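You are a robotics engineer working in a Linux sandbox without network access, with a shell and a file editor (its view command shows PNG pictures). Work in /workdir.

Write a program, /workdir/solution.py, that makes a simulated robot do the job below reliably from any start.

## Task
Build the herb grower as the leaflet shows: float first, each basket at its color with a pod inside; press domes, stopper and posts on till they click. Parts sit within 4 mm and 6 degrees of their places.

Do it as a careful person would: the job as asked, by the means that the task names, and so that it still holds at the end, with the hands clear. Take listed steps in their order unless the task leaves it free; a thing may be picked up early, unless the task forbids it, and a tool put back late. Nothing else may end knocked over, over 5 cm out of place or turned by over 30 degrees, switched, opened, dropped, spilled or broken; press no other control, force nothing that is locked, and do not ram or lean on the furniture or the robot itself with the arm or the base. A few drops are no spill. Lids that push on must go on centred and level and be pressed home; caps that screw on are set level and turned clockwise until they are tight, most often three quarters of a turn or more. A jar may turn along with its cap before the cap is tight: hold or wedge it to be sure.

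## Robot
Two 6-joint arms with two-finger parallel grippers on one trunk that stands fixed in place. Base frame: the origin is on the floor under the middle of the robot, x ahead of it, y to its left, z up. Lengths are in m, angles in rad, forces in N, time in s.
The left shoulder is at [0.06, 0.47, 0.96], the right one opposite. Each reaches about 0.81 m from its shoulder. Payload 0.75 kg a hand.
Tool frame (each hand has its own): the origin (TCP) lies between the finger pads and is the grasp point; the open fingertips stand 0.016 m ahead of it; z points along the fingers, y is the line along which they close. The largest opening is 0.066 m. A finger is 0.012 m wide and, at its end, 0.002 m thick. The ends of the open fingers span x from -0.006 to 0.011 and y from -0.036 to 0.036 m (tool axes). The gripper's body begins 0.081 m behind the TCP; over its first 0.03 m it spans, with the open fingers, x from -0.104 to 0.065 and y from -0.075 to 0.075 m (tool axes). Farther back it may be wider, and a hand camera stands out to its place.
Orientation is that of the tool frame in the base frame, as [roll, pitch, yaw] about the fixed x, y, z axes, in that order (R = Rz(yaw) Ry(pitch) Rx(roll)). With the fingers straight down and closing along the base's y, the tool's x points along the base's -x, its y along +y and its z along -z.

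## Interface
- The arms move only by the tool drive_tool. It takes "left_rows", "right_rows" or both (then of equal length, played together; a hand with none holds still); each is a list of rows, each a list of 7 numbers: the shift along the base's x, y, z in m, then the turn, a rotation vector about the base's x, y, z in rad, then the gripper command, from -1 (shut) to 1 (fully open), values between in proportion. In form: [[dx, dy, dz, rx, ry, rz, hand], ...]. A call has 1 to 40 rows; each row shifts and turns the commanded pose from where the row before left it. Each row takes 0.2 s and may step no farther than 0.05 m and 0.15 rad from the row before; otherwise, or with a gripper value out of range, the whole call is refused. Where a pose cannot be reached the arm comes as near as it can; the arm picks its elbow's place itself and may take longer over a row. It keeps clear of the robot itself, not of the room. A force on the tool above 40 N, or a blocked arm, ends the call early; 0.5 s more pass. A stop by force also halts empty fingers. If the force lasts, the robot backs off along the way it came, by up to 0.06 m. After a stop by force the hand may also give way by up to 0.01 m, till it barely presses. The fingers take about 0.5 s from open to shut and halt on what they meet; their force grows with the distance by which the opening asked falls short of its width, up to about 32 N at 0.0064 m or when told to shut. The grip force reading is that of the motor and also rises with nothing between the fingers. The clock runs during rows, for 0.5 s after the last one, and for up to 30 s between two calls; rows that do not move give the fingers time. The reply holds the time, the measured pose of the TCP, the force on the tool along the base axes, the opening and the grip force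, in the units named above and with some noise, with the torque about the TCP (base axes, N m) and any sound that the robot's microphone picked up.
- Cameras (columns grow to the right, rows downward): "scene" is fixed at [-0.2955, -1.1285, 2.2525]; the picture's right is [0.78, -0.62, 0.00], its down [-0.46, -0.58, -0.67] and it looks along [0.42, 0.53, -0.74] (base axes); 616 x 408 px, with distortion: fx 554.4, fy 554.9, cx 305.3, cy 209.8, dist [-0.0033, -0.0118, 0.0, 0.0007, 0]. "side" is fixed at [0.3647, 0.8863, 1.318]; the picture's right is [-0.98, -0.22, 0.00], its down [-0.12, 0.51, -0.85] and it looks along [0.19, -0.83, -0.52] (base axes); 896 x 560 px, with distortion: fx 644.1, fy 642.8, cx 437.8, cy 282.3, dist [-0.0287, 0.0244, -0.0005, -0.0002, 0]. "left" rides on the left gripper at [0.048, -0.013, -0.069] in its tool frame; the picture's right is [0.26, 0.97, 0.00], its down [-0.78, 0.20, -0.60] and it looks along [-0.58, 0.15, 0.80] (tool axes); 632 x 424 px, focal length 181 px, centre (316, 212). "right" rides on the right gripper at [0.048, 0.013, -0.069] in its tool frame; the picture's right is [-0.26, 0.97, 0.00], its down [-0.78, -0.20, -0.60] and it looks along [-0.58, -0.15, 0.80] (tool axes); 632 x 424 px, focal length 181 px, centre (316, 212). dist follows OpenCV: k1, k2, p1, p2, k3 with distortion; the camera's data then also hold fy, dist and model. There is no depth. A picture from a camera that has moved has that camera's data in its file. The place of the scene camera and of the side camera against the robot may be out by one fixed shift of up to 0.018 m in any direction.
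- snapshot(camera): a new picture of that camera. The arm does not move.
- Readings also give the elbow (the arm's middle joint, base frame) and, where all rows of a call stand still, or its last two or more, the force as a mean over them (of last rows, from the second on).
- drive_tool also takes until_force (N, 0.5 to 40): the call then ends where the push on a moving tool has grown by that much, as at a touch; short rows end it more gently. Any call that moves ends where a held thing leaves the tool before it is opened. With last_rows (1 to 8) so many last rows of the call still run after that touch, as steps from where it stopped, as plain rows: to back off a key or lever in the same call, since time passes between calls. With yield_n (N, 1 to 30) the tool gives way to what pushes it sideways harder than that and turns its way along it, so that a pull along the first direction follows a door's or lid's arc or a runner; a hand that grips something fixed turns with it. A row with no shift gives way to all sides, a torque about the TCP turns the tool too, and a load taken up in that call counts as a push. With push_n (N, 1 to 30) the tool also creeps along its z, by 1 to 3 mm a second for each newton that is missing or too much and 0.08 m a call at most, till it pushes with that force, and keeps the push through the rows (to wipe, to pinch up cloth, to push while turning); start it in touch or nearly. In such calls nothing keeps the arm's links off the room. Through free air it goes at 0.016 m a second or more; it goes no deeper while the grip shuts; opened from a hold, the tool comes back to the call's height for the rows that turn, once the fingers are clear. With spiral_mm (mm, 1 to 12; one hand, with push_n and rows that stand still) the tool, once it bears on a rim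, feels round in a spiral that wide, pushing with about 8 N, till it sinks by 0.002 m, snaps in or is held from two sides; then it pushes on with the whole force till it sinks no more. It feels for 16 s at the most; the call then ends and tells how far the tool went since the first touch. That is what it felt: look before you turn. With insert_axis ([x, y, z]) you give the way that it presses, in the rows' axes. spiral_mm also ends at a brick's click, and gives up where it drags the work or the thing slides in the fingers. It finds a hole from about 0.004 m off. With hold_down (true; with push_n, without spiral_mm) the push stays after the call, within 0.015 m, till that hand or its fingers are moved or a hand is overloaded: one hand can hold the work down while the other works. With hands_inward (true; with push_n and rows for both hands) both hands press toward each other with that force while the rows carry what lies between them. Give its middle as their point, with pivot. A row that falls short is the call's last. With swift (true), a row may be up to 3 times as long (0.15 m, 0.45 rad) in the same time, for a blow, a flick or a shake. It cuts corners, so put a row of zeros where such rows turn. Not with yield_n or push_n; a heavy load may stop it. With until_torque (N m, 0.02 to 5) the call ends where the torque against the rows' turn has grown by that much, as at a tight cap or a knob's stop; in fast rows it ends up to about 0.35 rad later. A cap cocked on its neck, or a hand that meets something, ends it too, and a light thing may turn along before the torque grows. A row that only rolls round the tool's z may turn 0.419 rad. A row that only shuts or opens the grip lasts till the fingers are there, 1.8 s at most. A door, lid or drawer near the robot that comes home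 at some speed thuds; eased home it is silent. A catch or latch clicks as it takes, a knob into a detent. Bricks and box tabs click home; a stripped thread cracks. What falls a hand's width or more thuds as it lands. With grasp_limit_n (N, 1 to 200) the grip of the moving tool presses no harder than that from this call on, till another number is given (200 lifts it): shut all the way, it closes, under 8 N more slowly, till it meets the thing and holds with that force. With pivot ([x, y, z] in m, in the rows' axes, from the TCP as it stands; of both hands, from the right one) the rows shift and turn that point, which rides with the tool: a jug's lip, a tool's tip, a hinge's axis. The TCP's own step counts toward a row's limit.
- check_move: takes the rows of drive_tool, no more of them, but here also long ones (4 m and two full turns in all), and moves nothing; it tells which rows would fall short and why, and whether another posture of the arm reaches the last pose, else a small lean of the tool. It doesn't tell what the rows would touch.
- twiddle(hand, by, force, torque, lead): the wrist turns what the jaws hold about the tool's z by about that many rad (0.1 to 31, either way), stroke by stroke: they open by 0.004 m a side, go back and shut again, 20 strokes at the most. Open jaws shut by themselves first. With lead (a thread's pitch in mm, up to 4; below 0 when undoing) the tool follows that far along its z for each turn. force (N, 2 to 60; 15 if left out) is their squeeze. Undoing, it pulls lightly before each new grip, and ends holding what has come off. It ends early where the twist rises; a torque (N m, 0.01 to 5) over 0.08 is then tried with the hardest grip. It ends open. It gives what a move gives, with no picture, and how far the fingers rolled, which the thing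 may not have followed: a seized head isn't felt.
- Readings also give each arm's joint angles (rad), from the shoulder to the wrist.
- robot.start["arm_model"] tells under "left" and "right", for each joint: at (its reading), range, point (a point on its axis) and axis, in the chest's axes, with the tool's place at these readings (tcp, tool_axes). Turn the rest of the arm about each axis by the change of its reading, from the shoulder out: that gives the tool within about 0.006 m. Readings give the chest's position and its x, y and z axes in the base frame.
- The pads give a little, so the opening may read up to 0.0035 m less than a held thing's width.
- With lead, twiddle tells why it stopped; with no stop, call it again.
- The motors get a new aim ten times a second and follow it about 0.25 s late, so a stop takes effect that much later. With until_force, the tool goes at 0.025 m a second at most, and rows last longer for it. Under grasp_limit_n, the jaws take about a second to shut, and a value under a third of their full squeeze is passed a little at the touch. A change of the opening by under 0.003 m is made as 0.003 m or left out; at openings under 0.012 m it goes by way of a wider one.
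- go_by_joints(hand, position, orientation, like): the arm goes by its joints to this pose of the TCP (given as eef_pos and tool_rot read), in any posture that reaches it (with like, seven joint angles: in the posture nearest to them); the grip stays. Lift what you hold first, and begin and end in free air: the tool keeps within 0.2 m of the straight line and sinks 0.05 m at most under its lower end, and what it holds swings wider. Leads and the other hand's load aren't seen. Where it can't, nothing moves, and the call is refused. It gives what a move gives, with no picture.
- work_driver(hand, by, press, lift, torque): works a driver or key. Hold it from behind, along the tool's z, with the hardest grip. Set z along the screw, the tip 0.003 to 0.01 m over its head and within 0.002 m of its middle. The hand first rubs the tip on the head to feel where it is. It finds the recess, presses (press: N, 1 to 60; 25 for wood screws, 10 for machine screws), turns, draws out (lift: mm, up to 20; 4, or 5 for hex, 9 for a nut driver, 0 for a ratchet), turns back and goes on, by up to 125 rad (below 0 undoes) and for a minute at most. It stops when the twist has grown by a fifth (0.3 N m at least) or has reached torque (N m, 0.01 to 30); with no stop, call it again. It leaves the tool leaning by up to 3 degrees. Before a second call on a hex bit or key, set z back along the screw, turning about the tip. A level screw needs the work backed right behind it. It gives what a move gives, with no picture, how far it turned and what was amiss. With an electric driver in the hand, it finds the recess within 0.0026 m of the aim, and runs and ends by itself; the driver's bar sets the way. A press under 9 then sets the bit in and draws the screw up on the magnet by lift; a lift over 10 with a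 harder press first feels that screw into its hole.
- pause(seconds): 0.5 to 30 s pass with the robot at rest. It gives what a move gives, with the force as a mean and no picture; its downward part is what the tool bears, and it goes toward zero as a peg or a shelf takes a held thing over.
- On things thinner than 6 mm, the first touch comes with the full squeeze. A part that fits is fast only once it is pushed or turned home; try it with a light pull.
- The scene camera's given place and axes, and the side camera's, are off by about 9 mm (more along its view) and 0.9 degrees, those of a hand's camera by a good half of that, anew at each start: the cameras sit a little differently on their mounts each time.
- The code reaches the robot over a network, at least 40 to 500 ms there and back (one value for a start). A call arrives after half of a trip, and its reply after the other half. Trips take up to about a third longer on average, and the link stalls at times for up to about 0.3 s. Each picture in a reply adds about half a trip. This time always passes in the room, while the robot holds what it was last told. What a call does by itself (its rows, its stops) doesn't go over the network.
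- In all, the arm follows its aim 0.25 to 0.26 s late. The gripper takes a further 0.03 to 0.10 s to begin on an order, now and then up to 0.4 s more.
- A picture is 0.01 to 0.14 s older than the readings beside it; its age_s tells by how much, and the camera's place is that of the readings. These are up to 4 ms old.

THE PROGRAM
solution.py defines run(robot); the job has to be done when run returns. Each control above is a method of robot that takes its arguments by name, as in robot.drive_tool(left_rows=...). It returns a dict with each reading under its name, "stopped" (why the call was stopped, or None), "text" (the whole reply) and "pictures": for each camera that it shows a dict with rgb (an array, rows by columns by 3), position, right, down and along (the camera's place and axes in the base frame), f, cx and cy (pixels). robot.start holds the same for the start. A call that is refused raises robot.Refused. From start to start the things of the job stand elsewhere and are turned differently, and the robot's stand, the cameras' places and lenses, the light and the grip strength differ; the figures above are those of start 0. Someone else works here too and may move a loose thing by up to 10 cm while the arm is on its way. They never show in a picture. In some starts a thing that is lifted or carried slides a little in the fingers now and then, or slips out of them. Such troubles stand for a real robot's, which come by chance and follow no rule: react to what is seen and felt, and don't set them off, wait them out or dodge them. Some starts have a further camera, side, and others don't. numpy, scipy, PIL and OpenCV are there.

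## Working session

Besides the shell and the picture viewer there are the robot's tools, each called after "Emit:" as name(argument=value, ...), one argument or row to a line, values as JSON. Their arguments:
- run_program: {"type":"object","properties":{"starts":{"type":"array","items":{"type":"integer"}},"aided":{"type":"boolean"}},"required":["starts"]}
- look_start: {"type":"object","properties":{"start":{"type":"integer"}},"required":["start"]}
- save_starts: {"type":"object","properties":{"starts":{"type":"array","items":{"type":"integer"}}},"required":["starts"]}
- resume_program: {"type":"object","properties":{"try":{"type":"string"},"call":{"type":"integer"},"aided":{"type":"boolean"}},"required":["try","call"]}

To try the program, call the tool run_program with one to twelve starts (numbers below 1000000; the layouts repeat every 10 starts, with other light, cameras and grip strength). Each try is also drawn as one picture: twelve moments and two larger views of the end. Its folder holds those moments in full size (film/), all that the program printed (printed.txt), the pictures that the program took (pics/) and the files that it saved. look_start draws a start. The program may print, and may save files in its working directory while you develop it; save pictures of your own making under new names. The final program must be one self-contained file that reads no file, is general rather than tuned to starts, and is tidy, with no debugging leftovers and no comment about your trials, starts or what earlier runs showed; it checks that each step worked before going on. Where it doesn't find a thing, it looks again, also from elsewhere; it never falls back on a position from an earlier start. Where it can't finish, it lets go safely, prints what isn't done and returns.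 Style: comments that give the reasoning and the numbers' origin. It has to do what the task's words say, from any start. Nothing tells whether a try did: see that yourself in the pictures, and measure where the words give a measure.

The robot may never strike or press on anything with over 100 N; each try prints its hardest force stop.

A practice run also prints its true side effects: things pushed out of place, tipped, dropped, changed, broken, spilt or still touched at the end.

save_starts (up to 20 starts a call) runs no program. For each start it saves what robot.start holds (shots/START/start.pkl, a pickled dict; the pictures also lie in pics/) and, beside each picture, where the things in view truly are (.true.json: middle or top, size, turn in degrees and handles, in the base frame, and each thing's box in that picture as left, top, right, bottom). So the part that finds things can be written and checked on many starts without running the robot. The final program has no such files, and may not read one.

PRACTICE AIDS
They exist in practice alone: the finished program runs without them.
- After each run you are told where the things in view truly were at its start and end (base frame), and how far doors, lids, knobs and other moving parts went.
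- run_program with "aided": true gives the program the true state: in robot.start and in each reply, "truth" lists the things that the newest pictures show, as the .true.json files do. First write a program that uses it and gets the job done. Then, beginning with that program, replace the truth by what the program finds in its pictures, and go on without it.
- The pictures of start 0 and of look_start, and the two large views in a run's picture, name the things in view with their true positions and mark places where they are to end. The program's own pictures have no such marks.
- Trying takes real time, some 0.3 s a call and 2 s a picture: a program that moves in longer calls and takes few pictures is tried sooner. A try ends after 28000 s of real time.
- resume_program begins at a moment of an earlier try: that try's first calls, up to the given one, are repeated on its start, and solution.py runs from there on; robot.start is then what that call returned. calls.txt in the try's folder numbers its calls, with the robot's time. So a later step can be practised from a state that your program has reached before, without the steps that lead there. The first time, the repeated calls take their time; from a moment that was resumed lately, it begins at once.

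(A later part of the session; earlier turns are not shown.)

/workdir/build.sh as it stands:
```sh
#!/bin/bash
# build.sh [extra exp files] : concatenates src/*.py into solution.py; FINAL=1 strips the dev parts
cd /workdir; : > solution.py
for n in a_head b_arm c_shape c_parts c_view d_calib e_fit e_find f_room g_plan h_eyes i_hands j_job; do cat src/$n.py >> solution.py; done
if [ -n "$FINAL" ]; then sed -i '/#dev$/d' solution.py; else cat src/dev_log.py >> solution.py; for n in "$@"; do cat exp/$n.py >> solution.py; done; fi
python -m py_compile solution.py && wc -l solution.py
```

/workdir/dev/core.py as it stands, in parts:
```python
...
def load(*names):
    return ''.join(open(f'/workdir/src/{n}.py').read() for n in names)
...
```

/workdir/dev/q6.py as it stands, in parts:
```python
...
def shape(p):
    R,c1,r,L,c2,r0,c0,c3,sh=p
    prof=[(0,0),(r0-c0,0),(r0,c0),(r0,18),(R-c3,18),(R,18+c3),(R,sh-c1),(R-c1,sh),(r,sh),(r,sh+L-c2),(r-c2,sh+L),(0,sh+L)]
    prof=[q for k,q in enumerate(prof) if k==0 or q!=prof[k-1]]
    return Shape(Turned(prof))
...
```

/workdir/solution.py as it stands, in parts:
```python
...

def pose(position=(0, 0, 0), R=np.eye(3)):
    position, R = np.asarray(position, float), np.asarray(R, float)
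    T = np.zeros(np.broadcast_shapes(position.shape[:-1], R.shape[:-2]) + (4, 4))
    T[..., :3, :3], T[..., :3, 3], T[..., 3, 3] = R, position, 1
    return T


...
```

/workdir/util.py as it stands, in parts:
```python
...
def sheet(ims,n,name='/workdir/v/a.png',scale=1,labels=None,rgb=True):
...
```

```bash
cd /workdir && for d in runs/027_*; do echo $d $(grep -c "heard: snap" $d/out.txt) snaps; grep -E "TROUBLE|improvise|leant|thud" $d/out.txt | cut -c1-140 | head -20; done; python dev/tr.py 027_start471 1230 1560 pod 'purple' 2>&1 | cut -c1-150 | head -70
```

```text
runs/027_start471 7 snaps
661 TROUBLE the red basket is not where it was
runs/027_start489 7 snaps
764 improvise yellow basket [ 53.   5.  -1.  10.  -3.  52. -23.  57.] 3.6
802    ! 329 heard: thud | stopped in row 15 (right hand): the held thing left the tool; the commanded pose is now the measured one
802 TROUBLE the right arm was stopped on its way (stopped in row 15 (right hand): the held thing left the tool; the commanded pose is now th
2299 TROUBLE the trough is not where it was
1233 down [ 1.2  0.7  0.1  4.3 -4.6  0.7] tilt 10.0   TRUE [-53.  -4.  -1.] tilt 0 at [375. 108. 800.]
1236 shut pod 23.7 24.5 7.2 [ 1.6  0.   0.1  1.9 -3.9 -1.5]   TRUE [-53.  -4.  -1.] tilt 0 at [375. 108. 800.]
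1238 in hand pod 0 0.86 0.47 first 0.86 0.47 [-0.  -0.2 -0.4] [0.3 0.1 0. ] w 23.7   TRUE [-53.  -4.  -1.] tilt 0 at [375. 108. 800.]
1238   [128] held   TRUE [-53.  -4.  -1.] tilt 0 at [375. 108. 800.]
1238 picked pod askew False False -0.8 0.86   TRUE [-53.  -4.  -1.] tilt 0 at [375. 108. 800.]
1238 place pod right False 2.04   TRUE [-53.  -4.  -1.] tilt 0 at [375. 108. 800.]
1252 in hand pod 0 0.89 0.54 first 0.89 0.54 [-0.  -0.2 -0.4] [0.5 0.2 0.1] w 23.7   TRUE [-53.  -4.  -1.] tilt 0 at [375. 108. 800.]
1252   [129] held   TRUE [-53.  -4.  -1.] tilt 0 at [375. 108. 800.]
1257 lower 3.0 2.98 [ 0.3 -0.2  3.   1.3 -1.2  2.4] [1.5, 0.2, 3.9]   TRUE [-53.  -4.  -1.] tilt 0 at [375. 108. 800.]
1258 lower -2.5 -1.13 [ 0.2 -0.5 -1.1 -0.3 -0.1  2. ] [-7.0, -9.0, 6.3]   TRUE [-53.  -4.  -1.] tilt 0 at [375. 108. 800.]
1260 lower -6.0 -1.33 [ 0.6  0.3 -1.3  1.2 -1.2  2.8] [-8.6, -12.0, 8.2]   TRUE [-53.  -4.  -1.] tilt 0 at [375. 108. 800.]
1260 set down [ 0.6  0.3 -1.3  1.2 -1.2  2.8] [426.    8.  740.6]   TRUE [-53.  -4.  -1.] tilt 0 at [375. 108. 800.]
1265 confirm pod 0.81 0.44 [-0.5 -1.3  0.1] [0.  0.  0.2]   TRUE [-53.  -4.  -1.] tilt 0 at [375. 108. 800.]
1265   [130] set down   TRUE [-53.  -4.  -1.] tilt 0 at [375. 108. 800.]
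1265 pick pod left 1.42   TRUE [-53.  -4.  -1.] tilt 0 at [375. 108. 800.]
1281 locate pod 0.92 0.44 lean 0.72 [424.8   6.8 763.4] [-0.8 -1.  -0.9]   TRUE [-53.  -4.  -1.] tilt 0 at [375. 108. 800.]
1281   [132] inspect   TRUE [-53.  -4.  -1.] tilt 0 at [375. 108. 800.]
1281   [132] inspect   TRUE [-53.  -4.  -1.] tilt 0 at [375. 108. 800.]
1281 pick pod left 1.17   TRUE [-53.  -4.  -1.] tilt 0 at [375. 108. 800.]
1287 confirm pod 0.81 0.35 [-0.1 -0.4 -0. ] [ 0.   0.  -0.2]   TRUE [-53.  -4.  -1.] tilt 0 at [375. 108. 800.]
1287   [133] hover   TRUE [-53.  -4.  -1.] tilt 0 at [375. 108. 800.]
1295 down [ 0.7  1.1 -0.6  4.1 -4.  -2.3] tilt 10.0   TRUE [-53.  -4.  -1.] tilt 0 at [375. 108. 800.]
1297 shut pod 24.1 24.5 4.7 [ 1.2  0.7 -1.1  0.5 -7.2 -0.6]   TRUE [-53.  -4.  -1.] tilt 0 at [375. 108. 800.]
1300 in hand pod 0 0.79 0.47 first 0.79 0.47 [0.2 0.  0.2] [ 2.6 -0.1  0.4] w 24.1   TRUE [-53.  -4.  -1.] tilt 0 at [375. 108. 800.]
1300   [134] held   TRUE [-53.  -4.  -1.] tilt 0 at [375. 108. 800.]
1300 picked pod askew False False -0.4 0.79   TRUE [-53.  -4.  -1.] tilt 0 at [375. 108. 800.]
1300 place pod left True 0.97   TRUE [-53.  -4.  -1.] tilt 0 at [375. 108. 800.]
1314 in hand pod 0 0.78 0.49 first 0.78 0.49 [0.1 0.  0.2] [ 2.6 -0.1  0.5] w 23.7   TRUE [-53.  -4.  -1.] tilt 0 at [375. 108. 800.]
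1314   [135] held   TRUE [-53.  -4.  -1.] tilt 0 at [375. 108. 800.]
1314 confirm deck 0.93 1 [ 0.1 -0.1 -0.3] [ 0.1 -0.  -0. ]   TRUE [-53.  -4.  -1.] tilt 0 at [375. 108. 800.]
1314 confirm purple basket 0.87 0.69 [-0.1 -0.2 -0. ] [-1.1  0.7 -1.1]   TRUE [-53.  -4.  -1.] tilt 0 at [375. 108. 800.]
1314   [135] line up   TRUE [-53.  -4.  -1.] tilt 0 at [375. 108. 800.]
1320 above (0, 0) [ 0.4  0.2 34.1  1.8  0.5 -3. ] tilt 10.5   TRUE [-53.  -4.  -1.] tilt 0 at [375. 108. 800.]
1322 lower 23.0 23.13 [ 0.2  0.2 23.1  1.2 -0.3 -1.2] [1.3, -0.8, 4.0]   TRUE [ 0.  1. 46.] tilt 1 at [428. 113. 847.]
1324 lower 0 0.24 [ 0.1  0.5  0.2  1.  -1.8  0.8] [1.7, -1.5, 4.4]   TRUE [ 0.  1. 24.] tilt 1 at [428. 113. 825.]
1324 short 0.24 [ 0.1  0.5  0.2  1.  -1.8  0.8]   TRUE [ 0.  1. 24.] tilt 1 at [428. 113. 825.]
1336 confirm deck 0.95 1 [ 0.2 -0.3 -0.6] [-0.  -0.1  0. ]   TRUE [ 0. -1. -1.] tilt 0 at [427. 111. 800.]
1336 confirm pod 0.91 0.58 [-0.7 -1.1 -0.2] [-1.2 -0.4 -0.5]   TRUE [ 0. -1. -1.] tilt 0 at [427. 111. 800.]
1336   [137] measure   TRUE [ 0. -1. -1.] tilt 0 at [427. 111. 800.]
1336   [137] measure   TRUE [ 0. -1. -1.] tilt 0 at [427. 111. 800.]
1336 seated? pod [-1.  -0.8  0.5] 1.26 [ 0.2 -0.5]   TRUE [ 0. -1. -1.] tilt 0 at [427. 111. 800.]
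1336 ===== pod in the yellow basket   TRUE [ 0. -1. -1.] tilt 0 at [427. 111. 800.]
1354 locate pod 0.91 0.68 lean 1.77 [ 611.1 -277.   772.2] [-0.3 -0.2 -0.2]   TRUE [ 0. -1. -1.] tilt 0 at [427. 111. 800.]
1354   [139] inspect   TRUE [ 0. -1. -1.] tilt 0 at [427. 111. 800.]
1354   [139] inspect   TRUE [ 0. -1. -1.] tilt 0 at [427. 111. 800.]
1354 confirm pod 0.89 0.61 [ 0.2 -0.1 -0.6] [ 0.   0.  -0.4]   TRUE [ 0. -1. -1.] tilt 0 at [427. 111. 800.]
1354 confirm dome 0.63 1 [-0.1 -0.2  1. ] [0.  0.  0.6]   TRUE [ 0. -1. -1.] tilt 0 at [427. 111. 800.]
1354 confirm dome 0.73 1 [-0.5 -0.3 -0.1] [ 0.  0. -0.]   TRUE [ 0. -1. -1.] tilt 0 at [427. 111. 800.]
1354 confirm dome 0.74 1 [-0.7 -0.7  0.9] [ 0.   0.  -0.2]   TRUE [ 0. -1. -1.] tilt 0 at [427. 111. 800.]
1354 pick pod right 2.11   TRUE [ 0. -1. -1.] tilt 0 at [427. 111. 800.]
1363 confirm pod 0.87 0.74 [ 0.7 -0.1 -0. ] [ 0.   0.  -0.1]   TRUE [ 0. -1. -1.] tilt 0 at [427. 111. 800.]
1363   [140] hover   TRUE [ 0. -1. -1.] tilt 0 at [427. 111. 800.]
1370 down [-0.5 -0.   0.6 -0.6  0.9 -0.6] tilt 10.0   TRUE [ 0. -1. -1.] tilt 0 at [427. 111. 800.]
1372 shut pod 24.1 24.5 4.0 [-0.6 -0.1  0.3 -1.   1.8 -0.6]   TRUE [ 0. -1. -1.] tilt 0 at [427. 111. 800.]
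1375 in hand pod 0 0.87 0.56 first 0.87 0.56 [-0.1 -0.1 -0.1] [-0.4  0.3 -0. ] w 23.7   TRUE [ 0. -1. -1.] tilt 0 at [427. 111. 800.]
1375   [141] held   TRUE [ 0. -1. -1.] tilt 0 at [427. 111. 800.]
1375 picked pod askew False False -0.8 0.87   TRUE [ 0. -1. -1.] tilt 0 at [427. 111. 800.]
1375 place pod right False 2.06   TRUE [ 0. -1. -1.] tilt 0 at [427. 111. 800.]
1389 in hand pod 0 0.82 0.6 first 0.82 0.6 [-0.3 -0.2 -0.5] [0.7 0.3 0.2] w 24.1   TRUE [ 0. -1. -1.] tilt 0 at [427. 111. 800.]
1389   [142] held   TRUE [ 0. -1. -1.] tilt 0 at [427. 111. 800.]
1394 lower 3.0 1.54 [-0.5 -0.6  1.5 -1.1  1.  -0.1] [3.2, 4.4, 3.8]   TRUE [ 0. -1. -1.] tilt 0 at [427. 111. 800.]
1396 lower -2.5 -0.94 [ 1.3  2.8 -0.9 10.4 -8.4 -0.1] [1.8, 2.3, 4.1]   TRUE [ 0. -1. -1.] tilt 0 at [427. 111. 800.]
1397 lower -6.0 -4.16 [ 0.1  0.  -4.2  1.8 -1.7 -1. ] [-7.2, -8.4, 5.1]   TRUE [ 0. -1. -1.] tilt 0 at [427. 111. 800.]
1399 lower -10.0 -5.86 [ 1.4  1.2 -5.9  6.2 -5.9  0.4] [-8.9, -11.3, 5.9]   TRUE [ 0. -1. -1.] tilt 0 at [427. 111. 800.]
1399 set down [ 1.4  1.2 -5.9  6.2 -5.9  0.4] [426.    8.  740.6]   TRUE [ 0. -1. -1.] tilt 0 at [427. 111. 800.]
1405 confirm pod 0.81 0.43 [-1.1 -0.9  0.1] [ 0.  -0.  -0.1]   TRUE [ 0. -1. -1.] tilt 0 at [427. 111. 800.]
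1405   [143] set down   TRUE [ 0. -1. -1.] tilt 0 at [427. 111. 800.]
1405 pick pod left 1.54   TRUE [ 0. -1. -1.] tilt 0 at [427. 111. 800.]
1420 locate pod 0.9 0.43 lean 0.84 [426.5   8.4 763.2] [-0.6 -0.6 -1. ]   TRUE [ 0. -1. -1.] tilt 0 at [427. 111. 800.]
1420   [145] inspect   TRUE [ 0. -1. -1.] tilt 0 at [427. 111. 800.]
```

```bash
cd /workdir && cp -r src dev/src_028 && FINAL=1 ./build.sh && python -c "import solution; print('ok', solution.run)" && awk 'length>120' solution.py | wc -l && grep -c -E "\bsay\(|\bnote\(|#dev|pickle" solution.py; diff dev/final_026.py solution.py | grep -c '^[<>]'; cp solution.py dev/final_028.py; cp solution.py /tmp/final.py; timeout 400 python dev/exact.py 027_start489
```

```text
2657 solution.py
ok <function run at 0x7fbbbbd5b7e0>
0
0
61
same to the end 1017 1017 worst 0
secs 149
```

```bash
cd /workdir && cmp solution.py dev/final_028.py && echo "clean build in place" && ls runs | tail -3
```

```text
clean build in place
026_start479
027_start471
027_start489
```

Emit:
run_program(
  starts=[480,481,482,483,484,485,486,487,488,499],
)

```text
start 480: the program ran to its end; ended at 2524 s after 1079 calls; force stops 0; side effects: none; picture: runs/028_start480/film.png
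truly, at the start (base frame, m): stoneware trough middle [0.559, 0.074, 0.773], turned 27.0 degrees; level float middle [0.561, -0.13, 0.79], turned -98.0 degrees; planting deck middle [0.571, 0.437, 0.761], turned 0.0 degrees; green seed basket middle [0.665, -0.387, 0.769], turned -19.0 degrees; peat pod middle [0.457, -0.257, 0.771], turned -90.0 degrees; purple seed basket middle [0.457, -0.327, 0.781], turned -90.0 degrees; peat pod middle [0.533, -0.257, 0.771], turned -90.0 degrees; yellow seed basket middle [0.769, -0.345, 0.758], turned -129.0 degrees; peat pod middle [0.581, -0.26, 0.771], turned 80.0 degrees; red seed basket middle [0.533, -0.327, 0.781], turned -90.0 degrees; peat pod middle [0.685, -0.257, 0.771], turned -90.0 degrees; lamp bar middle [0.571, 0.33, 0.768], turned 0.0 degrees; humidity dome middle [0.457, -0.19, 0.764], turned -90.0 degrees; humidity dome middle [0.533, -0.19, 0.764], turned -90.0 degrees; humidity dome middle [0.609, -0.19, 0.764], turned -90.0 degrees; humidity dome middle [0.719, -0.176, 0.764], turned 108.0 degrees
truly, at the end (base frame, m): stoneware trough middle [0.498, 0.132, 0.773], turned 26.0 degrees; level float middle [0.581, 0.197, 0.79], turned -3.0 degrees; planting deck middle [0.499, 0.131, 0.807], turned 26.0 degrees; green seed basket middle [0.406, 0.094, 0.801], turned -100.0 degrees; peat pod middle [0.406, 0.094, 0.8], turned 121.0 degrees; purple seed basket middle [0.453, 0.117, 0.801], turned 138.0 degrees; peat pod middle [0.453, 0.116, 0.8], turned 128.0 degrees; yellow seed basket middle [0.5, 0.14, 0.801], turned 105.0 degrees; peat pod middle [0.5, 0.141, 0.8], turned 141.0 degrees; red seed basket middle [0.546, 0.163, 0.801], turned 29.0 degrees; peat pod middle [0.547, 0.163, 0.8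], turned -58.0 degrees; lamp bar middle [0.499, 0.132, 0.938], turned 27.0 degrees; humidity dome middle [0.406, 0.094, 0.834], turned 111.0 degrees; humidity dome middle [0.453, 0.117, 0.834], turned 116.0 degrees; humidity dome middle [0.5, 0.14, 0.834], turned -130.0 degrees; humidity dome middle [0.546, 0.163, 0.834], turned -128.0 degrees

start 481: the program ran to its end; ended at 2298 s after 994 calls; force stops 0; side effects: none; picture: runs/028_start481/film.png
truly, at the start (base frame, m): stoneware trough middle [0.497, 0.064, 0.773], turned -37.0 degrees; level float middle [0.62, -0.147, 0.79], turned 109.0 degrees; planting deck middle [0.571, 0.437, 0.761], turned 0.0 degrees; green seed basket middle [0.609, -0.347, 0.781], turned -90.0 degrees; peat pod middle [0.412, -0.271, 0.771], turned -2.0 degrees; purple seed basket middle [0.457, -0.347, 0.781], turned -90.0 degrees; peat pod middle [0.496, -0.291, 0.771], turned -178.0 degrees; yellow seed basket middle [0.685, -0.347, 0.781], turned -90.0 degrees; peat pod middle [0.609, -0.277, 0.771], turned -90.0 degrees; red seed basket middle [0.533, -0.347, 0.781], turned -90.0 degrees; peat pod middle [0.724, -0.28, 0.771], turned 167.0 degrees; lamp bar middle [0.571, 0.33, 0.768], turned 0.0 degrees; humidity dome middle [0.457, -0.21, 0.764], turned -90.0 degrees; humidity dome middle [0.533, -0.21, 0.764], turned -90.0 degrees; humidity dome middle [0.609, -0.21, 0.764], turned -90.0 degrees; humidity dome middle [0.685, -0.21, 0.764], turned -90.0 degrees
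truly, at the end (base frame, m): stoneware trough middle [0.475, 0.109, 0.773], turned 5.0 degrees; level float middle [0.576, 0.14, 0.79], turned 174.0 degrees; planting deck middle [0.476, 0.109, 0.807], turned 5.0 degrees; green seed basket middle [0.376, 0.107, 0.801], turned 112.0 degrees; peat pod middle [0.376, 0.108, 0.8], turned -176.0 degrees; purple seed basket middle [0.428, 0.112, 0.801], turned 111.0 degrees; peat pod middle [0.428, 0.112, 0.8], turned 9.0 degrees; yellow seed basket middle [0.479, 0.117, 0.801], turned 112.0 degrees; peat pod middle [0.48, 0.117, 0.8], turned 103.0 degrees; red seed basket middle [0.531, 0.122, 0.801], turned 8.0 degrees; peat pod middle [0.531, 0.121, 0.8], turned -110.0 degrees; lamp bar middle [0.477, 0.111, 0.938], turned 6.0 degrees; humidity dome middle [0.376, 0.107, 0.834], turned 92.0 degrees; humidity dome middle [0.428, 0.112, 0.834], turned 104.0 degrees; humidity dome middle [0.479, 0.117, 0.834], turned 165.0 degrees; humidity dome middle [0.531, 0.122, 0.834], turned -87.0 degrees

start 482: the program ran to its end; ended at 1887 s after 825 calls; force stops 0; side effects: none; picture: runs/028_start482/film.png
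truly, at the start (base frame, m): stoneware trough middle [0.572, 0.001, 0.773], turned -133.0 degrees; level float middle [0.649, -0.194, 0.79], turned 100.0 degrees; planting deck middle [0.623, 0.39, 0.761], turned 1.0 degrees; green seed basket middle [0.659, -0.397, 0.781], turned -90.0 degrees; peat pod middle [0.535, -0.359, 0.772], turned -82.0 degrees; purple seed basket middle [0.419, -0.379, 0.754], turned 96.0 degrees; peat pod middle [0.583, -0.327, 0.771], turned -90.0 degrees; yellow seed basket middle [0.735, -0.397, 0.781], turned -90.0 degrees; peat pod middle [0.627, -0.319, 0.771], turned -7.0 degrees; red seed basket middle [0.583, -0.397, 0.781], turned -90.0 degrees; peat pod middle [0.761, -0.341, 0.771], turned 155.0 degrees; lamp bar middle [0.625, 0.283, 0.768], turned 1.0 degrees; humidity dome middle [0.501, -0.282, 0.764], turned 17.0 degrees; humidity dome middle [0.583, -0.26, 0.764], turned -90.0 degrees; humidity dome middle [0.659, -0.26, 0.764], turned -90.0 degrees; humidity dome middle [0.736, -0.283, 0.764], turned -160.0 degrees
truly, at the end (base frame, m): stoneware trough middle [0.468, 0.032, 0.773], turned -111.0 degrees; level float middle [0.452, -0.072, 0.79], turned 170.0 degrees; planting deck middle [0.469, 0.032, 0.807], turned -111.0 degrees; green seed basket middle [0.513, 0.123, 0.801], turned -5.0 degrees; peat pod middle [0.513, 0.123, 0.8], turned 65.0 degrees; purple seed basket middle [0.495, 0.074, 0.801], turned -2.0 degrees; peat pod middle [0.496, 0.074, 0.8], turned 31.0 degrees; yellow seed basket middle [0.476, 0.026, 0.801], turned -71.0 degrees; peat pod middle [0.477, 0.026, 0.8], turned 64.0 degrees; red seed basket middle [0.458, -0.024, 0.801], turned -42.0 degrees; peat pod middle [0.458,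 -0.023, 0.8], turned -131.0 degrees; lamp bar middle [0.468, 0.031, 0.938], turned -111.0 degrees; humidity dome middle [0.513, 0.123, 0.834], turned 150.0 degrees; humidity dome middle [0.495, 0.074, 0.834], turned 73.0 degrees; humidity dome middle [0.476, 0.026, 0.834], turned -23.0 degrees; humidity dome middle [0.458, -0.024, 0.834], turned -144.0 degrees

start 483: the program ran to its end; ended at 2125 s after 1048 calls; force stops 0; side effects: none; picture: runs/028_start483/film.png
truly, at the start (base frame, m): stoneware trough middle [0.491, 0.167, 0.773], turned -140.0 degrees; level float middle [0.612, -0.057, 0.79], turned -86.0 degrees; planting deck middle [0.521, 0.537, 0.761], turned 0.0 degrees; green seed basket middle [0.587, -0.251, 0.781], turned -86.0 degrees; peat pod middle [0.385, -0.19, 0.771], turned 175.0 degrees; purple seed basket middle [0.436, -0.261, 0.781], turned -86.0 degrees; peat pod middle [0.452, -0.134, 0.771], turned -7.0 degrees; yellow seed basket middle [0.663, -0.245, 0.781], turned -86.0 degrees; peat pod middle [0.582, -0.181, 0.771], turned -86.0 degrees; red seed basket middle [0.511, -0.256, 0.781], turned -86.0 degrees; peat pod middle [0.658, -0.176, 0.771], turned -86.0 degrees; lamp bar middle [0.521, 0.43, 0.768], turned 0.0 degrees; humidity dome middle [0.38, -0.122, 0.764], turned -41.0 degrees; humidity dome middle [0.502, -0.119, 0.764], turned -86.0 degrees; humidity dome middle [0.559, -0.093, 0.764], turned 167.0 degrees; humidity dome middle [0.653, -0.109, 0.764], turned -86.0 degrees
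truly, at the end (base frame, m): stoneware trough middle [0.49, 0.168, 0.773], turned -140.0 degrees; level float middle [0.426, 0.084, 0.79], turned -36.0 degrees; planting deck middle [0.491, 0.168, 0.807], turned -140.0 degrees; green seed basket middle [0.573, 0.226, 0.801], turned -78.0 degrees; peat pod middle [0.572, 0.227, 0.8], turned 10.0 degrees; purple seed basket middle [0.534, 0.193, 0.801], turned -38.0 degrees; peat pod middle [0.534, 0.193, 0.8], turned 76.0 degrees; yellow seed basket middle [0.495, 0.159, 0.801], turned -35.0 degrees; peat pod middle [0.495, 0.158, 0.8], turned -38.0 degrees; red seed basket middle [0.453, 0.125, 0.801], turned -28.0 degrees; peat pod middle [0.454, 0.124, 0.8], turned -24.0 degrees; lamp bar middle [0.49, 0.167, 0.938], turned -139.0 degrees; humidity dome middle [0.573, 0.226, 0.834], turned -123.0 degrees; humidity dome middle [0.534, 0.193, 0.834], turned -23.0 degrees; humidity dome middle [0.495, 0.159, 0.834], turned -163.0 degrees; humidity dome middle [0.453, 0.125, 0.834], turned 24.0 degrees

start 484: the program ran to its end; ended at 2680 s after 1123 calls; force stops 0; side effects: none; picture: runs/028_start484/film.png
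truly, at the start (base frame, m): stoneware trough middle [0.538, 0.169, 0.773], turned -151.0 degrees; level float middle [0.591, -0.038, 0.79], turned -111.0 degrees; planting deck middle [0.571, 0.537, 0.761], turned 0.0 degrees; green seed basket middle [0.609, -0.247, 0.781], turned -90.0 degrees; peat pod middle [0.422, -0.195, 0.771], turned 45.0 degrees; purple seed basket middle [0.457, -0.247, 0.781], turned -90.0 degrees; peat pod middle [0.533, -0.177, 0.771], turned -90.0 degrees; yellow seed basket middle [0.78, -0.281, 0.757], turned -113.0 degrees; peat pod middle [0.585, -0.188, 0.771], turned -7.0 degrees; red seed basket middle [0.533, -0.247, 0.781], turned -90.0 degrees; peat pod middle [0.685, -0.177, 0.771], turned -90.0 degrees; lamp bar middle [0.571, 0.43, 0.768], turned 0.0 degrees; humidity dome middle [0.4, -0.114, 0.762], turned -161.0 degrees; humidity dome middle [0.553, -0.092, 0.764], turned 6.0 degrees; humidity dome middle [0.609, -0.11, 0.764], turned -90.0 degrees; humidity dome middle [0.685, -0.11, 0.764], turned -90.0 degrees
truly, at the end (base frame, m): stoneware trough middle [0.538, 0.169, 0.773], turned -151.0 degrees; level float middle [0.459, 0.101, 0.79], turned 51.0 degrees; planting deck middle [0.539, 0.169, 0.807], turned -151.0 degrees; green seed basket middle [0.632, 0.209, 0.801], turned -33.0 degrees; peat pod middle [0.632, 0.209, 0.8], turned 28.0 degrees; purple seed basket middle [0.585, 0.184, 0.801], turned 107.0 degrees; peat pod middle [0.584, 0.183, 0.8], turned 167.0 degrees; yellow seed basket middle [0.54, 0.16, 0.801], turned -146.0 degrees; peat pod middle [0.541, 0.161, 0.8], turned 29.0 degrees; red seed basket middle [0.495, 0.135, 0.801], turned -153.0 degrees; peat pod middle [0.495, 0.135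, 0.8], turned 17.0 degrees; lamp bar middle [0.54, 0.169, 0.938], turned -152.0 degrees; humidity dome middle [0.632, 0.209, 0.834], turned -125.0 degrees; humidity dome middle [0.585, 0.184, 0.834], turned -106.0 degrees; humidity dome middle [0.54, 0.16, 0.834], turned -97.0 degrees; humidity dome middle [0.495, 0.135, 0.834], turned 112.0 degrees

start 485: the program ran to its end; ended at 2130 s after 1053 calls; force stops 0; side effects: none; picture: runs/028_start485/film.png
truly, at the start (base frame, m): stoneware trough middle [0.591, 0.194, 0.773], turned -157.0 degrees; level float middle [0.65, -0.06, 0.79], turned -90.0 degrees; planting deck middle [0.571, 0.537, 0.761], turned 0.0 degrees; green seed basket middle [0.613, -0.252, 0.781], turned -90.0 degrees; peat pod middle [0.488, -0.181, 0.771], turned 48.0 degrees; purple seed basket middle [0.461, -0.252, 0.781], turned -90.0 degrees; peat pod middle [0.537, -0.182, 0.771], turned -90.0 degrees; yellow seed basket middle [0.689, -0.252, 0.781], turned -90.0 degrees; peat pod middle [0.613, -0.182, 0.771], turned -90.0 degrees; red seed basket middle [0.537, -0.252, 0.781], turned -90.0 degrees; peat pod middle [0.689, -0.182, 0.771], turned -90.0 degrees; lamp bar middle [0.571, 0.43, 0.768], turned 0.0 degrees; humidity dome middle [0.427, -0.083, 0.764], turned -67.0 degrees; humidity dome middle [0.536, -0.115, 0.764], turned -90.0 degrees; humidity dome middle [0.612, -0.115, 0.764], turned -90.0 degrees; humidity dome middle [0.688, -0.115, 0.764], turned -90.0 degrees
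truly, at the end (base frame, m): stoneware trough middle [0.52, 0.225, 0.773], turned -141.0 degrees; level float middle [0.453, 0.143, 0.79], turned -54.0 degrees; planting deck middle [0.52, 0.224, 0.807], turned -141.0 degrees; green seed basket middle [0.603, 0.281, 0.801], turned 36.0 degrees; peat pod middle [0.604, 0.281, 0.8], turned 143.0 degrees; purple seed basket middle [0.563, 0.248, 0.801], turned -34.0 degrees; peat pod middle [0.563, 0.248, 0.8], turned 77.0 degrees; yellow seed basket middle [0.523, 0.216, 0.801], turned -45.0 degrees; peat pod middle [0.523, 0.216, 0.8], turned -46.0 degrees; red seed basket middle [0.482, 0.182, 0.801], turned -34.0 degrees; peat pod middle [0.483, 0.183, 0.8], turned -42.0 degrees; lamp bar middle [0.52, 0.223, 0.938], turned -140.0 degrees; humidity dome middle [0.603, 0.281, 0.834], turned -5.0 degrees; humidity dome middle [0.563, 0.248, 0.834], turned -53.0 degrees; humidity dome middle [0.523, 0.216, 0.834], turned 92.0 degrees; humidity dome middle [0.482, 0.182, 0.834], turned -58.0 degrees

start 486: the program ran to its end; ended at 2031 s after 973 calls; force stops 0; side effects: none; picture: runs/028_start486/film.png
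truly, at the start (base frame, m): stoneware trough middle [0.551, 0.208, 0.773], turned -132.0 degrees; level float middle [0.558, -0.005, 0.79], turned 153.0 degrees; planting deck middle [0.52, 0.589, 0.761], turned 4.0 degrees; green seed basket middle [0.563, -0.203, 0.781], turned -89.0 degrees; peat pod middle [0.383, -0.147, 0.771], turned 168.0 degrees; purple seed basket middle [0.411, -0.205, 0.781], turned -89.0 degrees; peat pod middle [0.486, -0.134, 0.771], turned -89.0 degrees; yellow seed basket middle [0.639, -0.202, 0.781], turned -89.0 degrees; peat pod middle [0.562, -0.133, 0.771], turned -89.0 degrees; red seed basket middle [0.487, -0.204, 0.781], turned -89.0 degrees; peat pod middle [0.638, -0.132, 0.771], turned -89.0 degrees; lamp bar middle [0.528, 0.482, 0.768], turned 4.0 degrees; humidity dome middle [0.38, -0.08, 0.764], turned -129.0 degrees; humidity dome middle [0.485, -0.067, 0.764], turned -89.0 degrees; humidity dome middle [0.561, -0.066, 0.764], turned -89.0 degrees; humidity dome middle [0.653, -0.034, 0.764], turned 32.0 degrees
truly, at the end (base frame, m): stoneware trough middle [0.55, 0.209, 0.773], turned -131.0 degrees; level float middle [0.5, 0.117, 0.79], turned -155.0 degrees; planting deck middle [0.55, 0.209, 0.807], turned -131.0 degrees; green seed basket middle [0.623, 0.279, 0.801], turned 119.0 degrees; peat pod middle [0.623, 0.278, 0.8], turned 43.0 degrees; purple seed basket middle [0.588, 0.24, 0.801], turned 83.0 degrees; peat pod middle [0.589, 0.24, 0.8], turned 101.0 degrees; yellow seed basket middle [0.554, 0.2, 0.801], turned -81.0 degrees; peat pod middle [0.554, 0.2, 0.8], turned -30.0 degrees; red seed basket middle [0.52, 0.161, 0.801], turned -31.0 degrees; peat pod middle [0.521, 0.162,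 0.8], turned -37.0 degrees; lamp bar middle [0.551, 0.208, 0.938], turned -131.0 degrees; humidity dome middle [0.623, 0.279, 0.834], turned -54.0 degrees; humidity dome middle [0.588, 0.24, 0.834], turned -29.0 degrees; humidity dome middle [0.554, 0.2, 0.834], turned -49.0 degrees; humidity dome middle [0.52, 0.161, 0.834], turned 69.0 degrees

start 487: the program ran to its end; ended at 2212 s after 1013 calls; force stops 0; side effects: none; picture: runs/028_start487/film.png
truly, at the start (base frame, m): stoneware trough middle [0.502, 0.202, 0.773], turned -26.0 degrees; level float middle [0.562, 0.067, 0.753], turned 27.0 degrees; planting deck middle [0.522, 0.588, 0.761], turned 1.0 degrees; green seed basket middle [0.559, -0.202, 0.781], turned -90.0 degrees; peat pod middle [0.409, -0.056, 0.771], turned 96.0 degrees; purple seed basket middle [0.407, -0.201, 0.781], turned -90.0 degrees; peat pod middle [0.457, -0.122, 0.771], turned 44.0 degrees; yellow seed basket middle [0.727, -0.263, 0.757], turned -116.0 degrees; peat pod middle [0.511, -0.125, 0.771], turned -130.0 degrees; red seed basket middle [0.483, -0.202, 0.781], turned -90.0 degrees; peat pod middle [0.668, -0.141, 0.771], turned -116.0 degrees; lamp bar middle [0.525, 0.481, 0.768], turned 1.0 degrees; humidity dome middle [0.349, -0.073, 0.762], turned -15.0 degrees; humidity dome middle [0.484, -0.065, 0.764], turned -90.0 degrees; humidity dome middle [0.56, -0.065, 0.764], turned -90.0 degrees; humidity dome middle [0.661, -0.036, 0.764], turned -170.0 degrees
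truly, at the end (base frame, m): stoneware trough middle [0.546, 0.263, 0.773], turned -25.0 degrees; level float middle [0.65, 0.239, 0.79], turned -65.0 degrees; planting deck middle [0.546, 0.262, 0.807], turned -25.0 degrees; green seed basket middle [0.459, 0.312, 0.801], turned 77.0 degrees; peat pod middle [0.508, 0.289, 0.8], turned -102.0 degrees; purple seed basket middle [0.507, 0.29, 0.801], turned 78.0 degrees; peat pod middle [0.46, 0.312, 0.8], turned -156.0 degrees; yellow seed basket middle [0.553, 0.267, 0.801], turned -174.0 degrees; peat pod middle [0.553, 0.268, 0.8], turned 25.0 degrees; red seed basket middle [0.601, 0.245, 0.801], turned -147.0 degrees; peat pod middle [0.601, 0.245, 0.8], turned -167.0 degrees; lamp bar middle [0.547, 0.262, 0.938], turned -25.0 degrees; humidity dome middle [0.459, 0.312, 0.834], turned -86.0 degrees; humidity dome middle [0.507, 0.29, 0.834], turned 56.0 degrees; humidity dome middle [0.553, 0.267, 0.834], turned 65.0 degrees; humidity dome middle [0.601, 0.245, 0.834], turned 143.0 degrees

start 488: the program ran to its end; ended at 2276 s after 943 calls; force stops 0; side effects: none; picture: runs/028_start488/film.png
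truly, at the start (base frame, m): stoneware trough middle [0.55, 0.199, 0.773], turned -175.0 degrees; level float middle [0.564, 0.014, 0.79], turned -10.0 degrees; planting deck middle [0.521, 0.587, 0.761], turned 0.0 degrees; green seed basket middle [0.559, -0.197, 0.781], turned -90.0 degrees; peat pod middle [0.407, -0.127, 0.771], turned -90.0 degrees; purple seed basket middle [0.407, -0.197, 0.781], turned -90.0 degrees; peat pod middle [0.516, -0.128, 0.771], turned -79.0 degrees; yellow seed basket middle [0.685, -0.279, 0.758], turned 5.0 degrees; peat pod middle [0.559, -0.127, 0.771], turned -90.0 degrees; red seed basket middle [0.483, -0.197, 0.781], turned -90.0 degrees; peat pod middle [0.626, -0.154, 0.771], turned 151.0 degrees; lamp bar middle [0.521, 0.48, 0.768], turned 0.0 degrees; humidity dome middle [0.393, -0.064, 0.764], turned 32.0 degrees; humidity dome middle [0.483, -0.06, 0.764], turned -90.0 degrees; humidity dome middle [0.559, -0.06, 0.764], turned -90.0 degrees; humidity dome middle [0.634, -0.08, 0.764], turned 18.0 degrees
truly, at the end (base frame, m): stoneware trough middle [0.549, 0.2, 0.773], turned -175.0 degrees; level float middle [0.449, 0.168, 0.79], turned 27.0 degrees; planting deck middle [0.55, 0.199, 0.807], turned -175.0 degrees; green seed basket middle [0.651, 0.2, 0.801], turned -89.0 degrees; peat pod middle [0.651, 0.201, 0.8], turned -65.0 degrees; purple seed basket middle [0.599, 0.195, 0.801], turned -25.0 degrees; peat pod middle [0.599, 0.196, 0.8], turned 165.0 degrees; yellow seed basket middle [0.547, 0.19, 0.801], turned 70.0 degrees; peat pod middle [0.547, 0.189, 0.8], turned -135.0 degrees; red seed basket middle [0.495, 0.186, 0.801], turned 88.0 degrees; peat pod middle [0.495, 0.186, 0.8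], turned 165.0 degrees; lamp bar middle [0.548, 0.2, 0.938], turned -174.0 degrees; humidity dome middle [0.651, 0.2, 0.834], turned 33.0 degrees; humidity dome middle [0.599, 0.195, 0.834], turned -76.0 degrees; humidity dome middle [0.547, 0.19, 0.834], turned -90.0 degrees; humidity dome middle [0.495, 0.186, 0.834], turned 15.0 degrees

start 499: the program ran to its end; ended at 864 s after 407 calls; force stops 0; side effects: none; picture: runs/028_start499/film.png
truly, at the start (base frame, m): stoneware trough middle [0.489, 0.088, 0.773], turned 44.0 degrees; level float middle [0.581, -0.145, 0.79], turned -80.0 degrees; planting deck middle [0.571, 0.437, 0.761], turned 0.0 degrees; green seed basket middle [0.602, -0.355, 0.781], turned -91.0 degrees; peat pod middle [0.451, -0.282, 0.771], turned -91.0 degrees; purple seed basket middle [0.45, -0.352, 0.781], turned -91.0 degrees; peat pod middle [0.527, -0.283, 0.771], turned -91.0 degrees; yellow seed basket middle [0.756, -0.324, 0.758], turned 139.0 degrees; peat pod middle [0.603, -0.285, 0.771], turned -91.0 degrees; red seed basket middle [0.526, -0.353, 0.781], turned -91.0 degrees; peat pod middle [0.714, -0.306, 0.771], turned 128.0 degrees; lamp bar middle [0.571, 0.33, 0.768], turned 0.0 degrees; humidity dome middle [0.467, -0.226, 0.764], turned 161.0 degrees; humidity dome middle [0.529, -0.216, 0.764], turned -91.0 degrees; humidity dome middle [0.605, -0.218, 0.764], turned -91.0 degrees; humidity dome middle [0.681, -0.219, 0.764], turned -91.0 degrees
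truly, at the end (base frame, m): stoneware trough middle [0.479, 0.107, 0.773], turned 31.0 degrees; level float middle [0.557, 0.178, 0.79], turned -47.0 degrees; planting deck middle [0.48, 0.106, 0.807], turned 31.0 degrees; green seed basket middle [0.391, 0.062, 0.801], turned -4.0 degrees; peat pod middle [0.451, -0.282, 0.771], turned -91.0 degrees; purple seed basket middle [0.435, 0.088, 0.801], turned 129.0 degrees; peat pod middle [0.527, -0.283, 0.771], turned -91.0 degrees; yellow seed basket middle [0.744, -0.131, 0.757], turned 21.0 degrees; peat pod middle [0.603, -0.285, 0.771], turned -91.0 degrees; red seed basket middle [0.524, 0.142, 0.801], turned 178.0 degrees; peat pod middle [0.714, -0.306, 0.771], turned 128.0 degrees; lamp bar middle [0.571, 0.33, 0.768], turned 0.0 degrees; humidity dome middle [0.467, -0.226, 0.764], turned 161.0 degrees; humidity dome middle [0.529, -0.216, 0.764], turned -91.0 degrees; humidity dome middle [0.605, -0.221, 0.764], turned -90.0 degrees; humidity dome middle [0.681, -0.219, 0.764], turned -91.0 degrees
Stopped because no hand can get at the yellow basket. Not done: yellow basket, pod in the green basket, pod in the purple basket, pod in the yellow basket, pod in the red basket, dome on the green basket, dome on the purple basket, dome on the yellow basket, dome on the red basket, stopper, post, post, lamp bar.
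```

```bash
cd /workdir && cmp solution.py dev/final_028.py && wc -c runs/028_*/printed.txt | head -10 && python - <<'E'
import cv2,glob,numpy as np,json,os,util
# trough x,y,yaw | float | deck x,y,yaw | baskets g,p,y,r | lamp x,y,yaw, from the run's report
R={480:((498,132,26),(581,197),(499,131,26),[(406,94),(453,117),(500,140),(546,163)],(499,132,27)),
481:((475,109,5),(576,140),(476,109,5),[(376,107),(428,112),(479,117),(531,122)],(477,111,6)),
482:((468,32,-111),(452,-72),(469,32,-111),[(513,123),(495,74),(476,26),(458,-24)],(468,31,-111)),
483:((490,168,-140),(426,84),(491,168,-140),[(573,226),(534,193),(495,159),(453,125)],(490,167,-139)),
484:((538,169,-151),(459,101),(539,169,-151),[(632,209),(585,184),(540,160),(495,135)],(540,169,-152)),
485:((520,225,-141),(453,143),(520,224,-141),[(603,281),(563,248),(523,216),(482,182)],(520,223,-140)),
486:((550,209,-131),(500,117),(550,209,-131),[(623,279),(588,240),(554,200),(520,161)],(551,208,-131)),
487:((546,263,-25),(650,239),(546,262,-25),[(459,312),(507,290),(553,267),(601,245)],(547,262,-25)),
488:((549,200,-175),(449,168),(550,199,-175),[(651,200),(599,195),(547,190),(495,186)],(548,200,-174))}
def at(b,p):
    a=np.radians(b[2]); return np.array(b[:2])+[p[0]*np.cos(a)-p[1]*np.sin(a),p[0]*np.sin(a)+p[1]*np.cos(a)]
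tiles=[]
for s,(tr,fl,dk,bs,lp) in R.items():
    n=np.linalg.norm
    print(s,'float %.1f deck %.1f baskets %.1f lamp %.1f mm; turn %d deg'%(n(at(tr,(103,22))-fl),n(np.subtract(dk[:2],tr[:2])),max(n(at(dk,(x,8))-b) for x,b in zip((-100,-48,4,56),bs)),n(np.subtract(lp[:2],tr[:2])),max(abs(lp[2]-tr[2]),abs(dk[2]-tr[2]))))
    im=cv2.imread(sorted(glob.glob(f'runs/028_start{s}/film/*.png'))[-1]); j=json.load(open(f'runs/028_start{s}/pics/000_scene.json'))
    d=np.array([tr[0]/1e3,tr[1]/1e3,.85])-j['position']; z=d@j['along']; f=j.get('f',j.get('fx')); k=im.shape[1]/616
    u=(j['cx']+f*(d@j['right'])/z)*k; v=(j['cy']+f*(d@j['down'])/z)*k; r=int(82*k)
    c=cv2.resize(cv2.getRectSubPix(im,(2*r,2*r),(u,v)),(420,420),interpolation=cv2.INTER_CUBIC); cv2.putText(c,str(s),(5,25),0,.9,(0,255,255),2); tiles.append(c)
cv2.imwrite('v/a.png',np.vstack([np.hstack(tiles[i:i+3]) for i in (0,3,6)]))
F=sorted([f for f in glob.glob('runs/028_start499/pics/*.png') if not os.path.basename(f).startswith('000_')],key=lambda f:int(os.path.basename(f).split('_')[0]))
print([os.path.basename(f)[:-4] for f in F[-32:]])
F=F[-20:-8]
util.sheet([cv2.imread(f) for f in F],4,'v/b.png',0.65,[os.path.basename(f) for f in F],rgb=False)
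E
```

```text
  0 runs/028_start480/printed.txt
  0 runs/028_start481/printed.txt
  0 runs/028_start482/printed.txt
  0 runs/028_start483/printed.txt
  0 runs/028_start484/printed.txt
  0 runs/028_start485/printed.txt
  0 runs/028_start486/printed.txt
  0 runs/028_start487/printed.txt
  0 runs/028_start488/printed.txt
314 runs/028_start499/printed.txt
480 float 0.1 deck 1.4 baskets 0.9 lamp 1.0 mm; turn 1 deg
481 float 0.3 deck 1.0 baskets 1.3 lamp 2.8 mm; turn 1 deg
482 float 0.4 deck 1.0 baskets 1.8 lamp 1.0 mm; turn 0 deg
483 float 1.2 deck 1.0 baskets 1.9 lamp 1.0 mm; turn 1 deg
484 float 1.2 deck 1.0 baskets 2.2 lamp 2.0 mm; turn 1 deg
485 float 0.8 deck 1.0 baskets 1.3 lamp 2.0 mm; turn 1 deg
486 float 1.0 deck 0.0 baskets 1.4 lamp 1.4 mm; turn 0 deg
487 float 1.4 deck 1.0 baskets 1.2 lamp 1.4 mm; turn 0 deg
488 float 1.3 deck 1.4 baskets 0.7 lamp 1.0 mm; turn 1 deg
['372_right', '374_right', '376_right', '384_right', '390_right', '392_right', '394_right', '396_right', '398_right', '400_right', '402_right', '405_right', '412_right', '414_right', '416_right', '418_right', '420_right', '422_right', '424_right', '426_right', '428_right', '430_right', '432_right', '435_right', '437_right', '439_right', '441_right', '443_right', '445_right', '447_right', '449_right', '451_right']
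```

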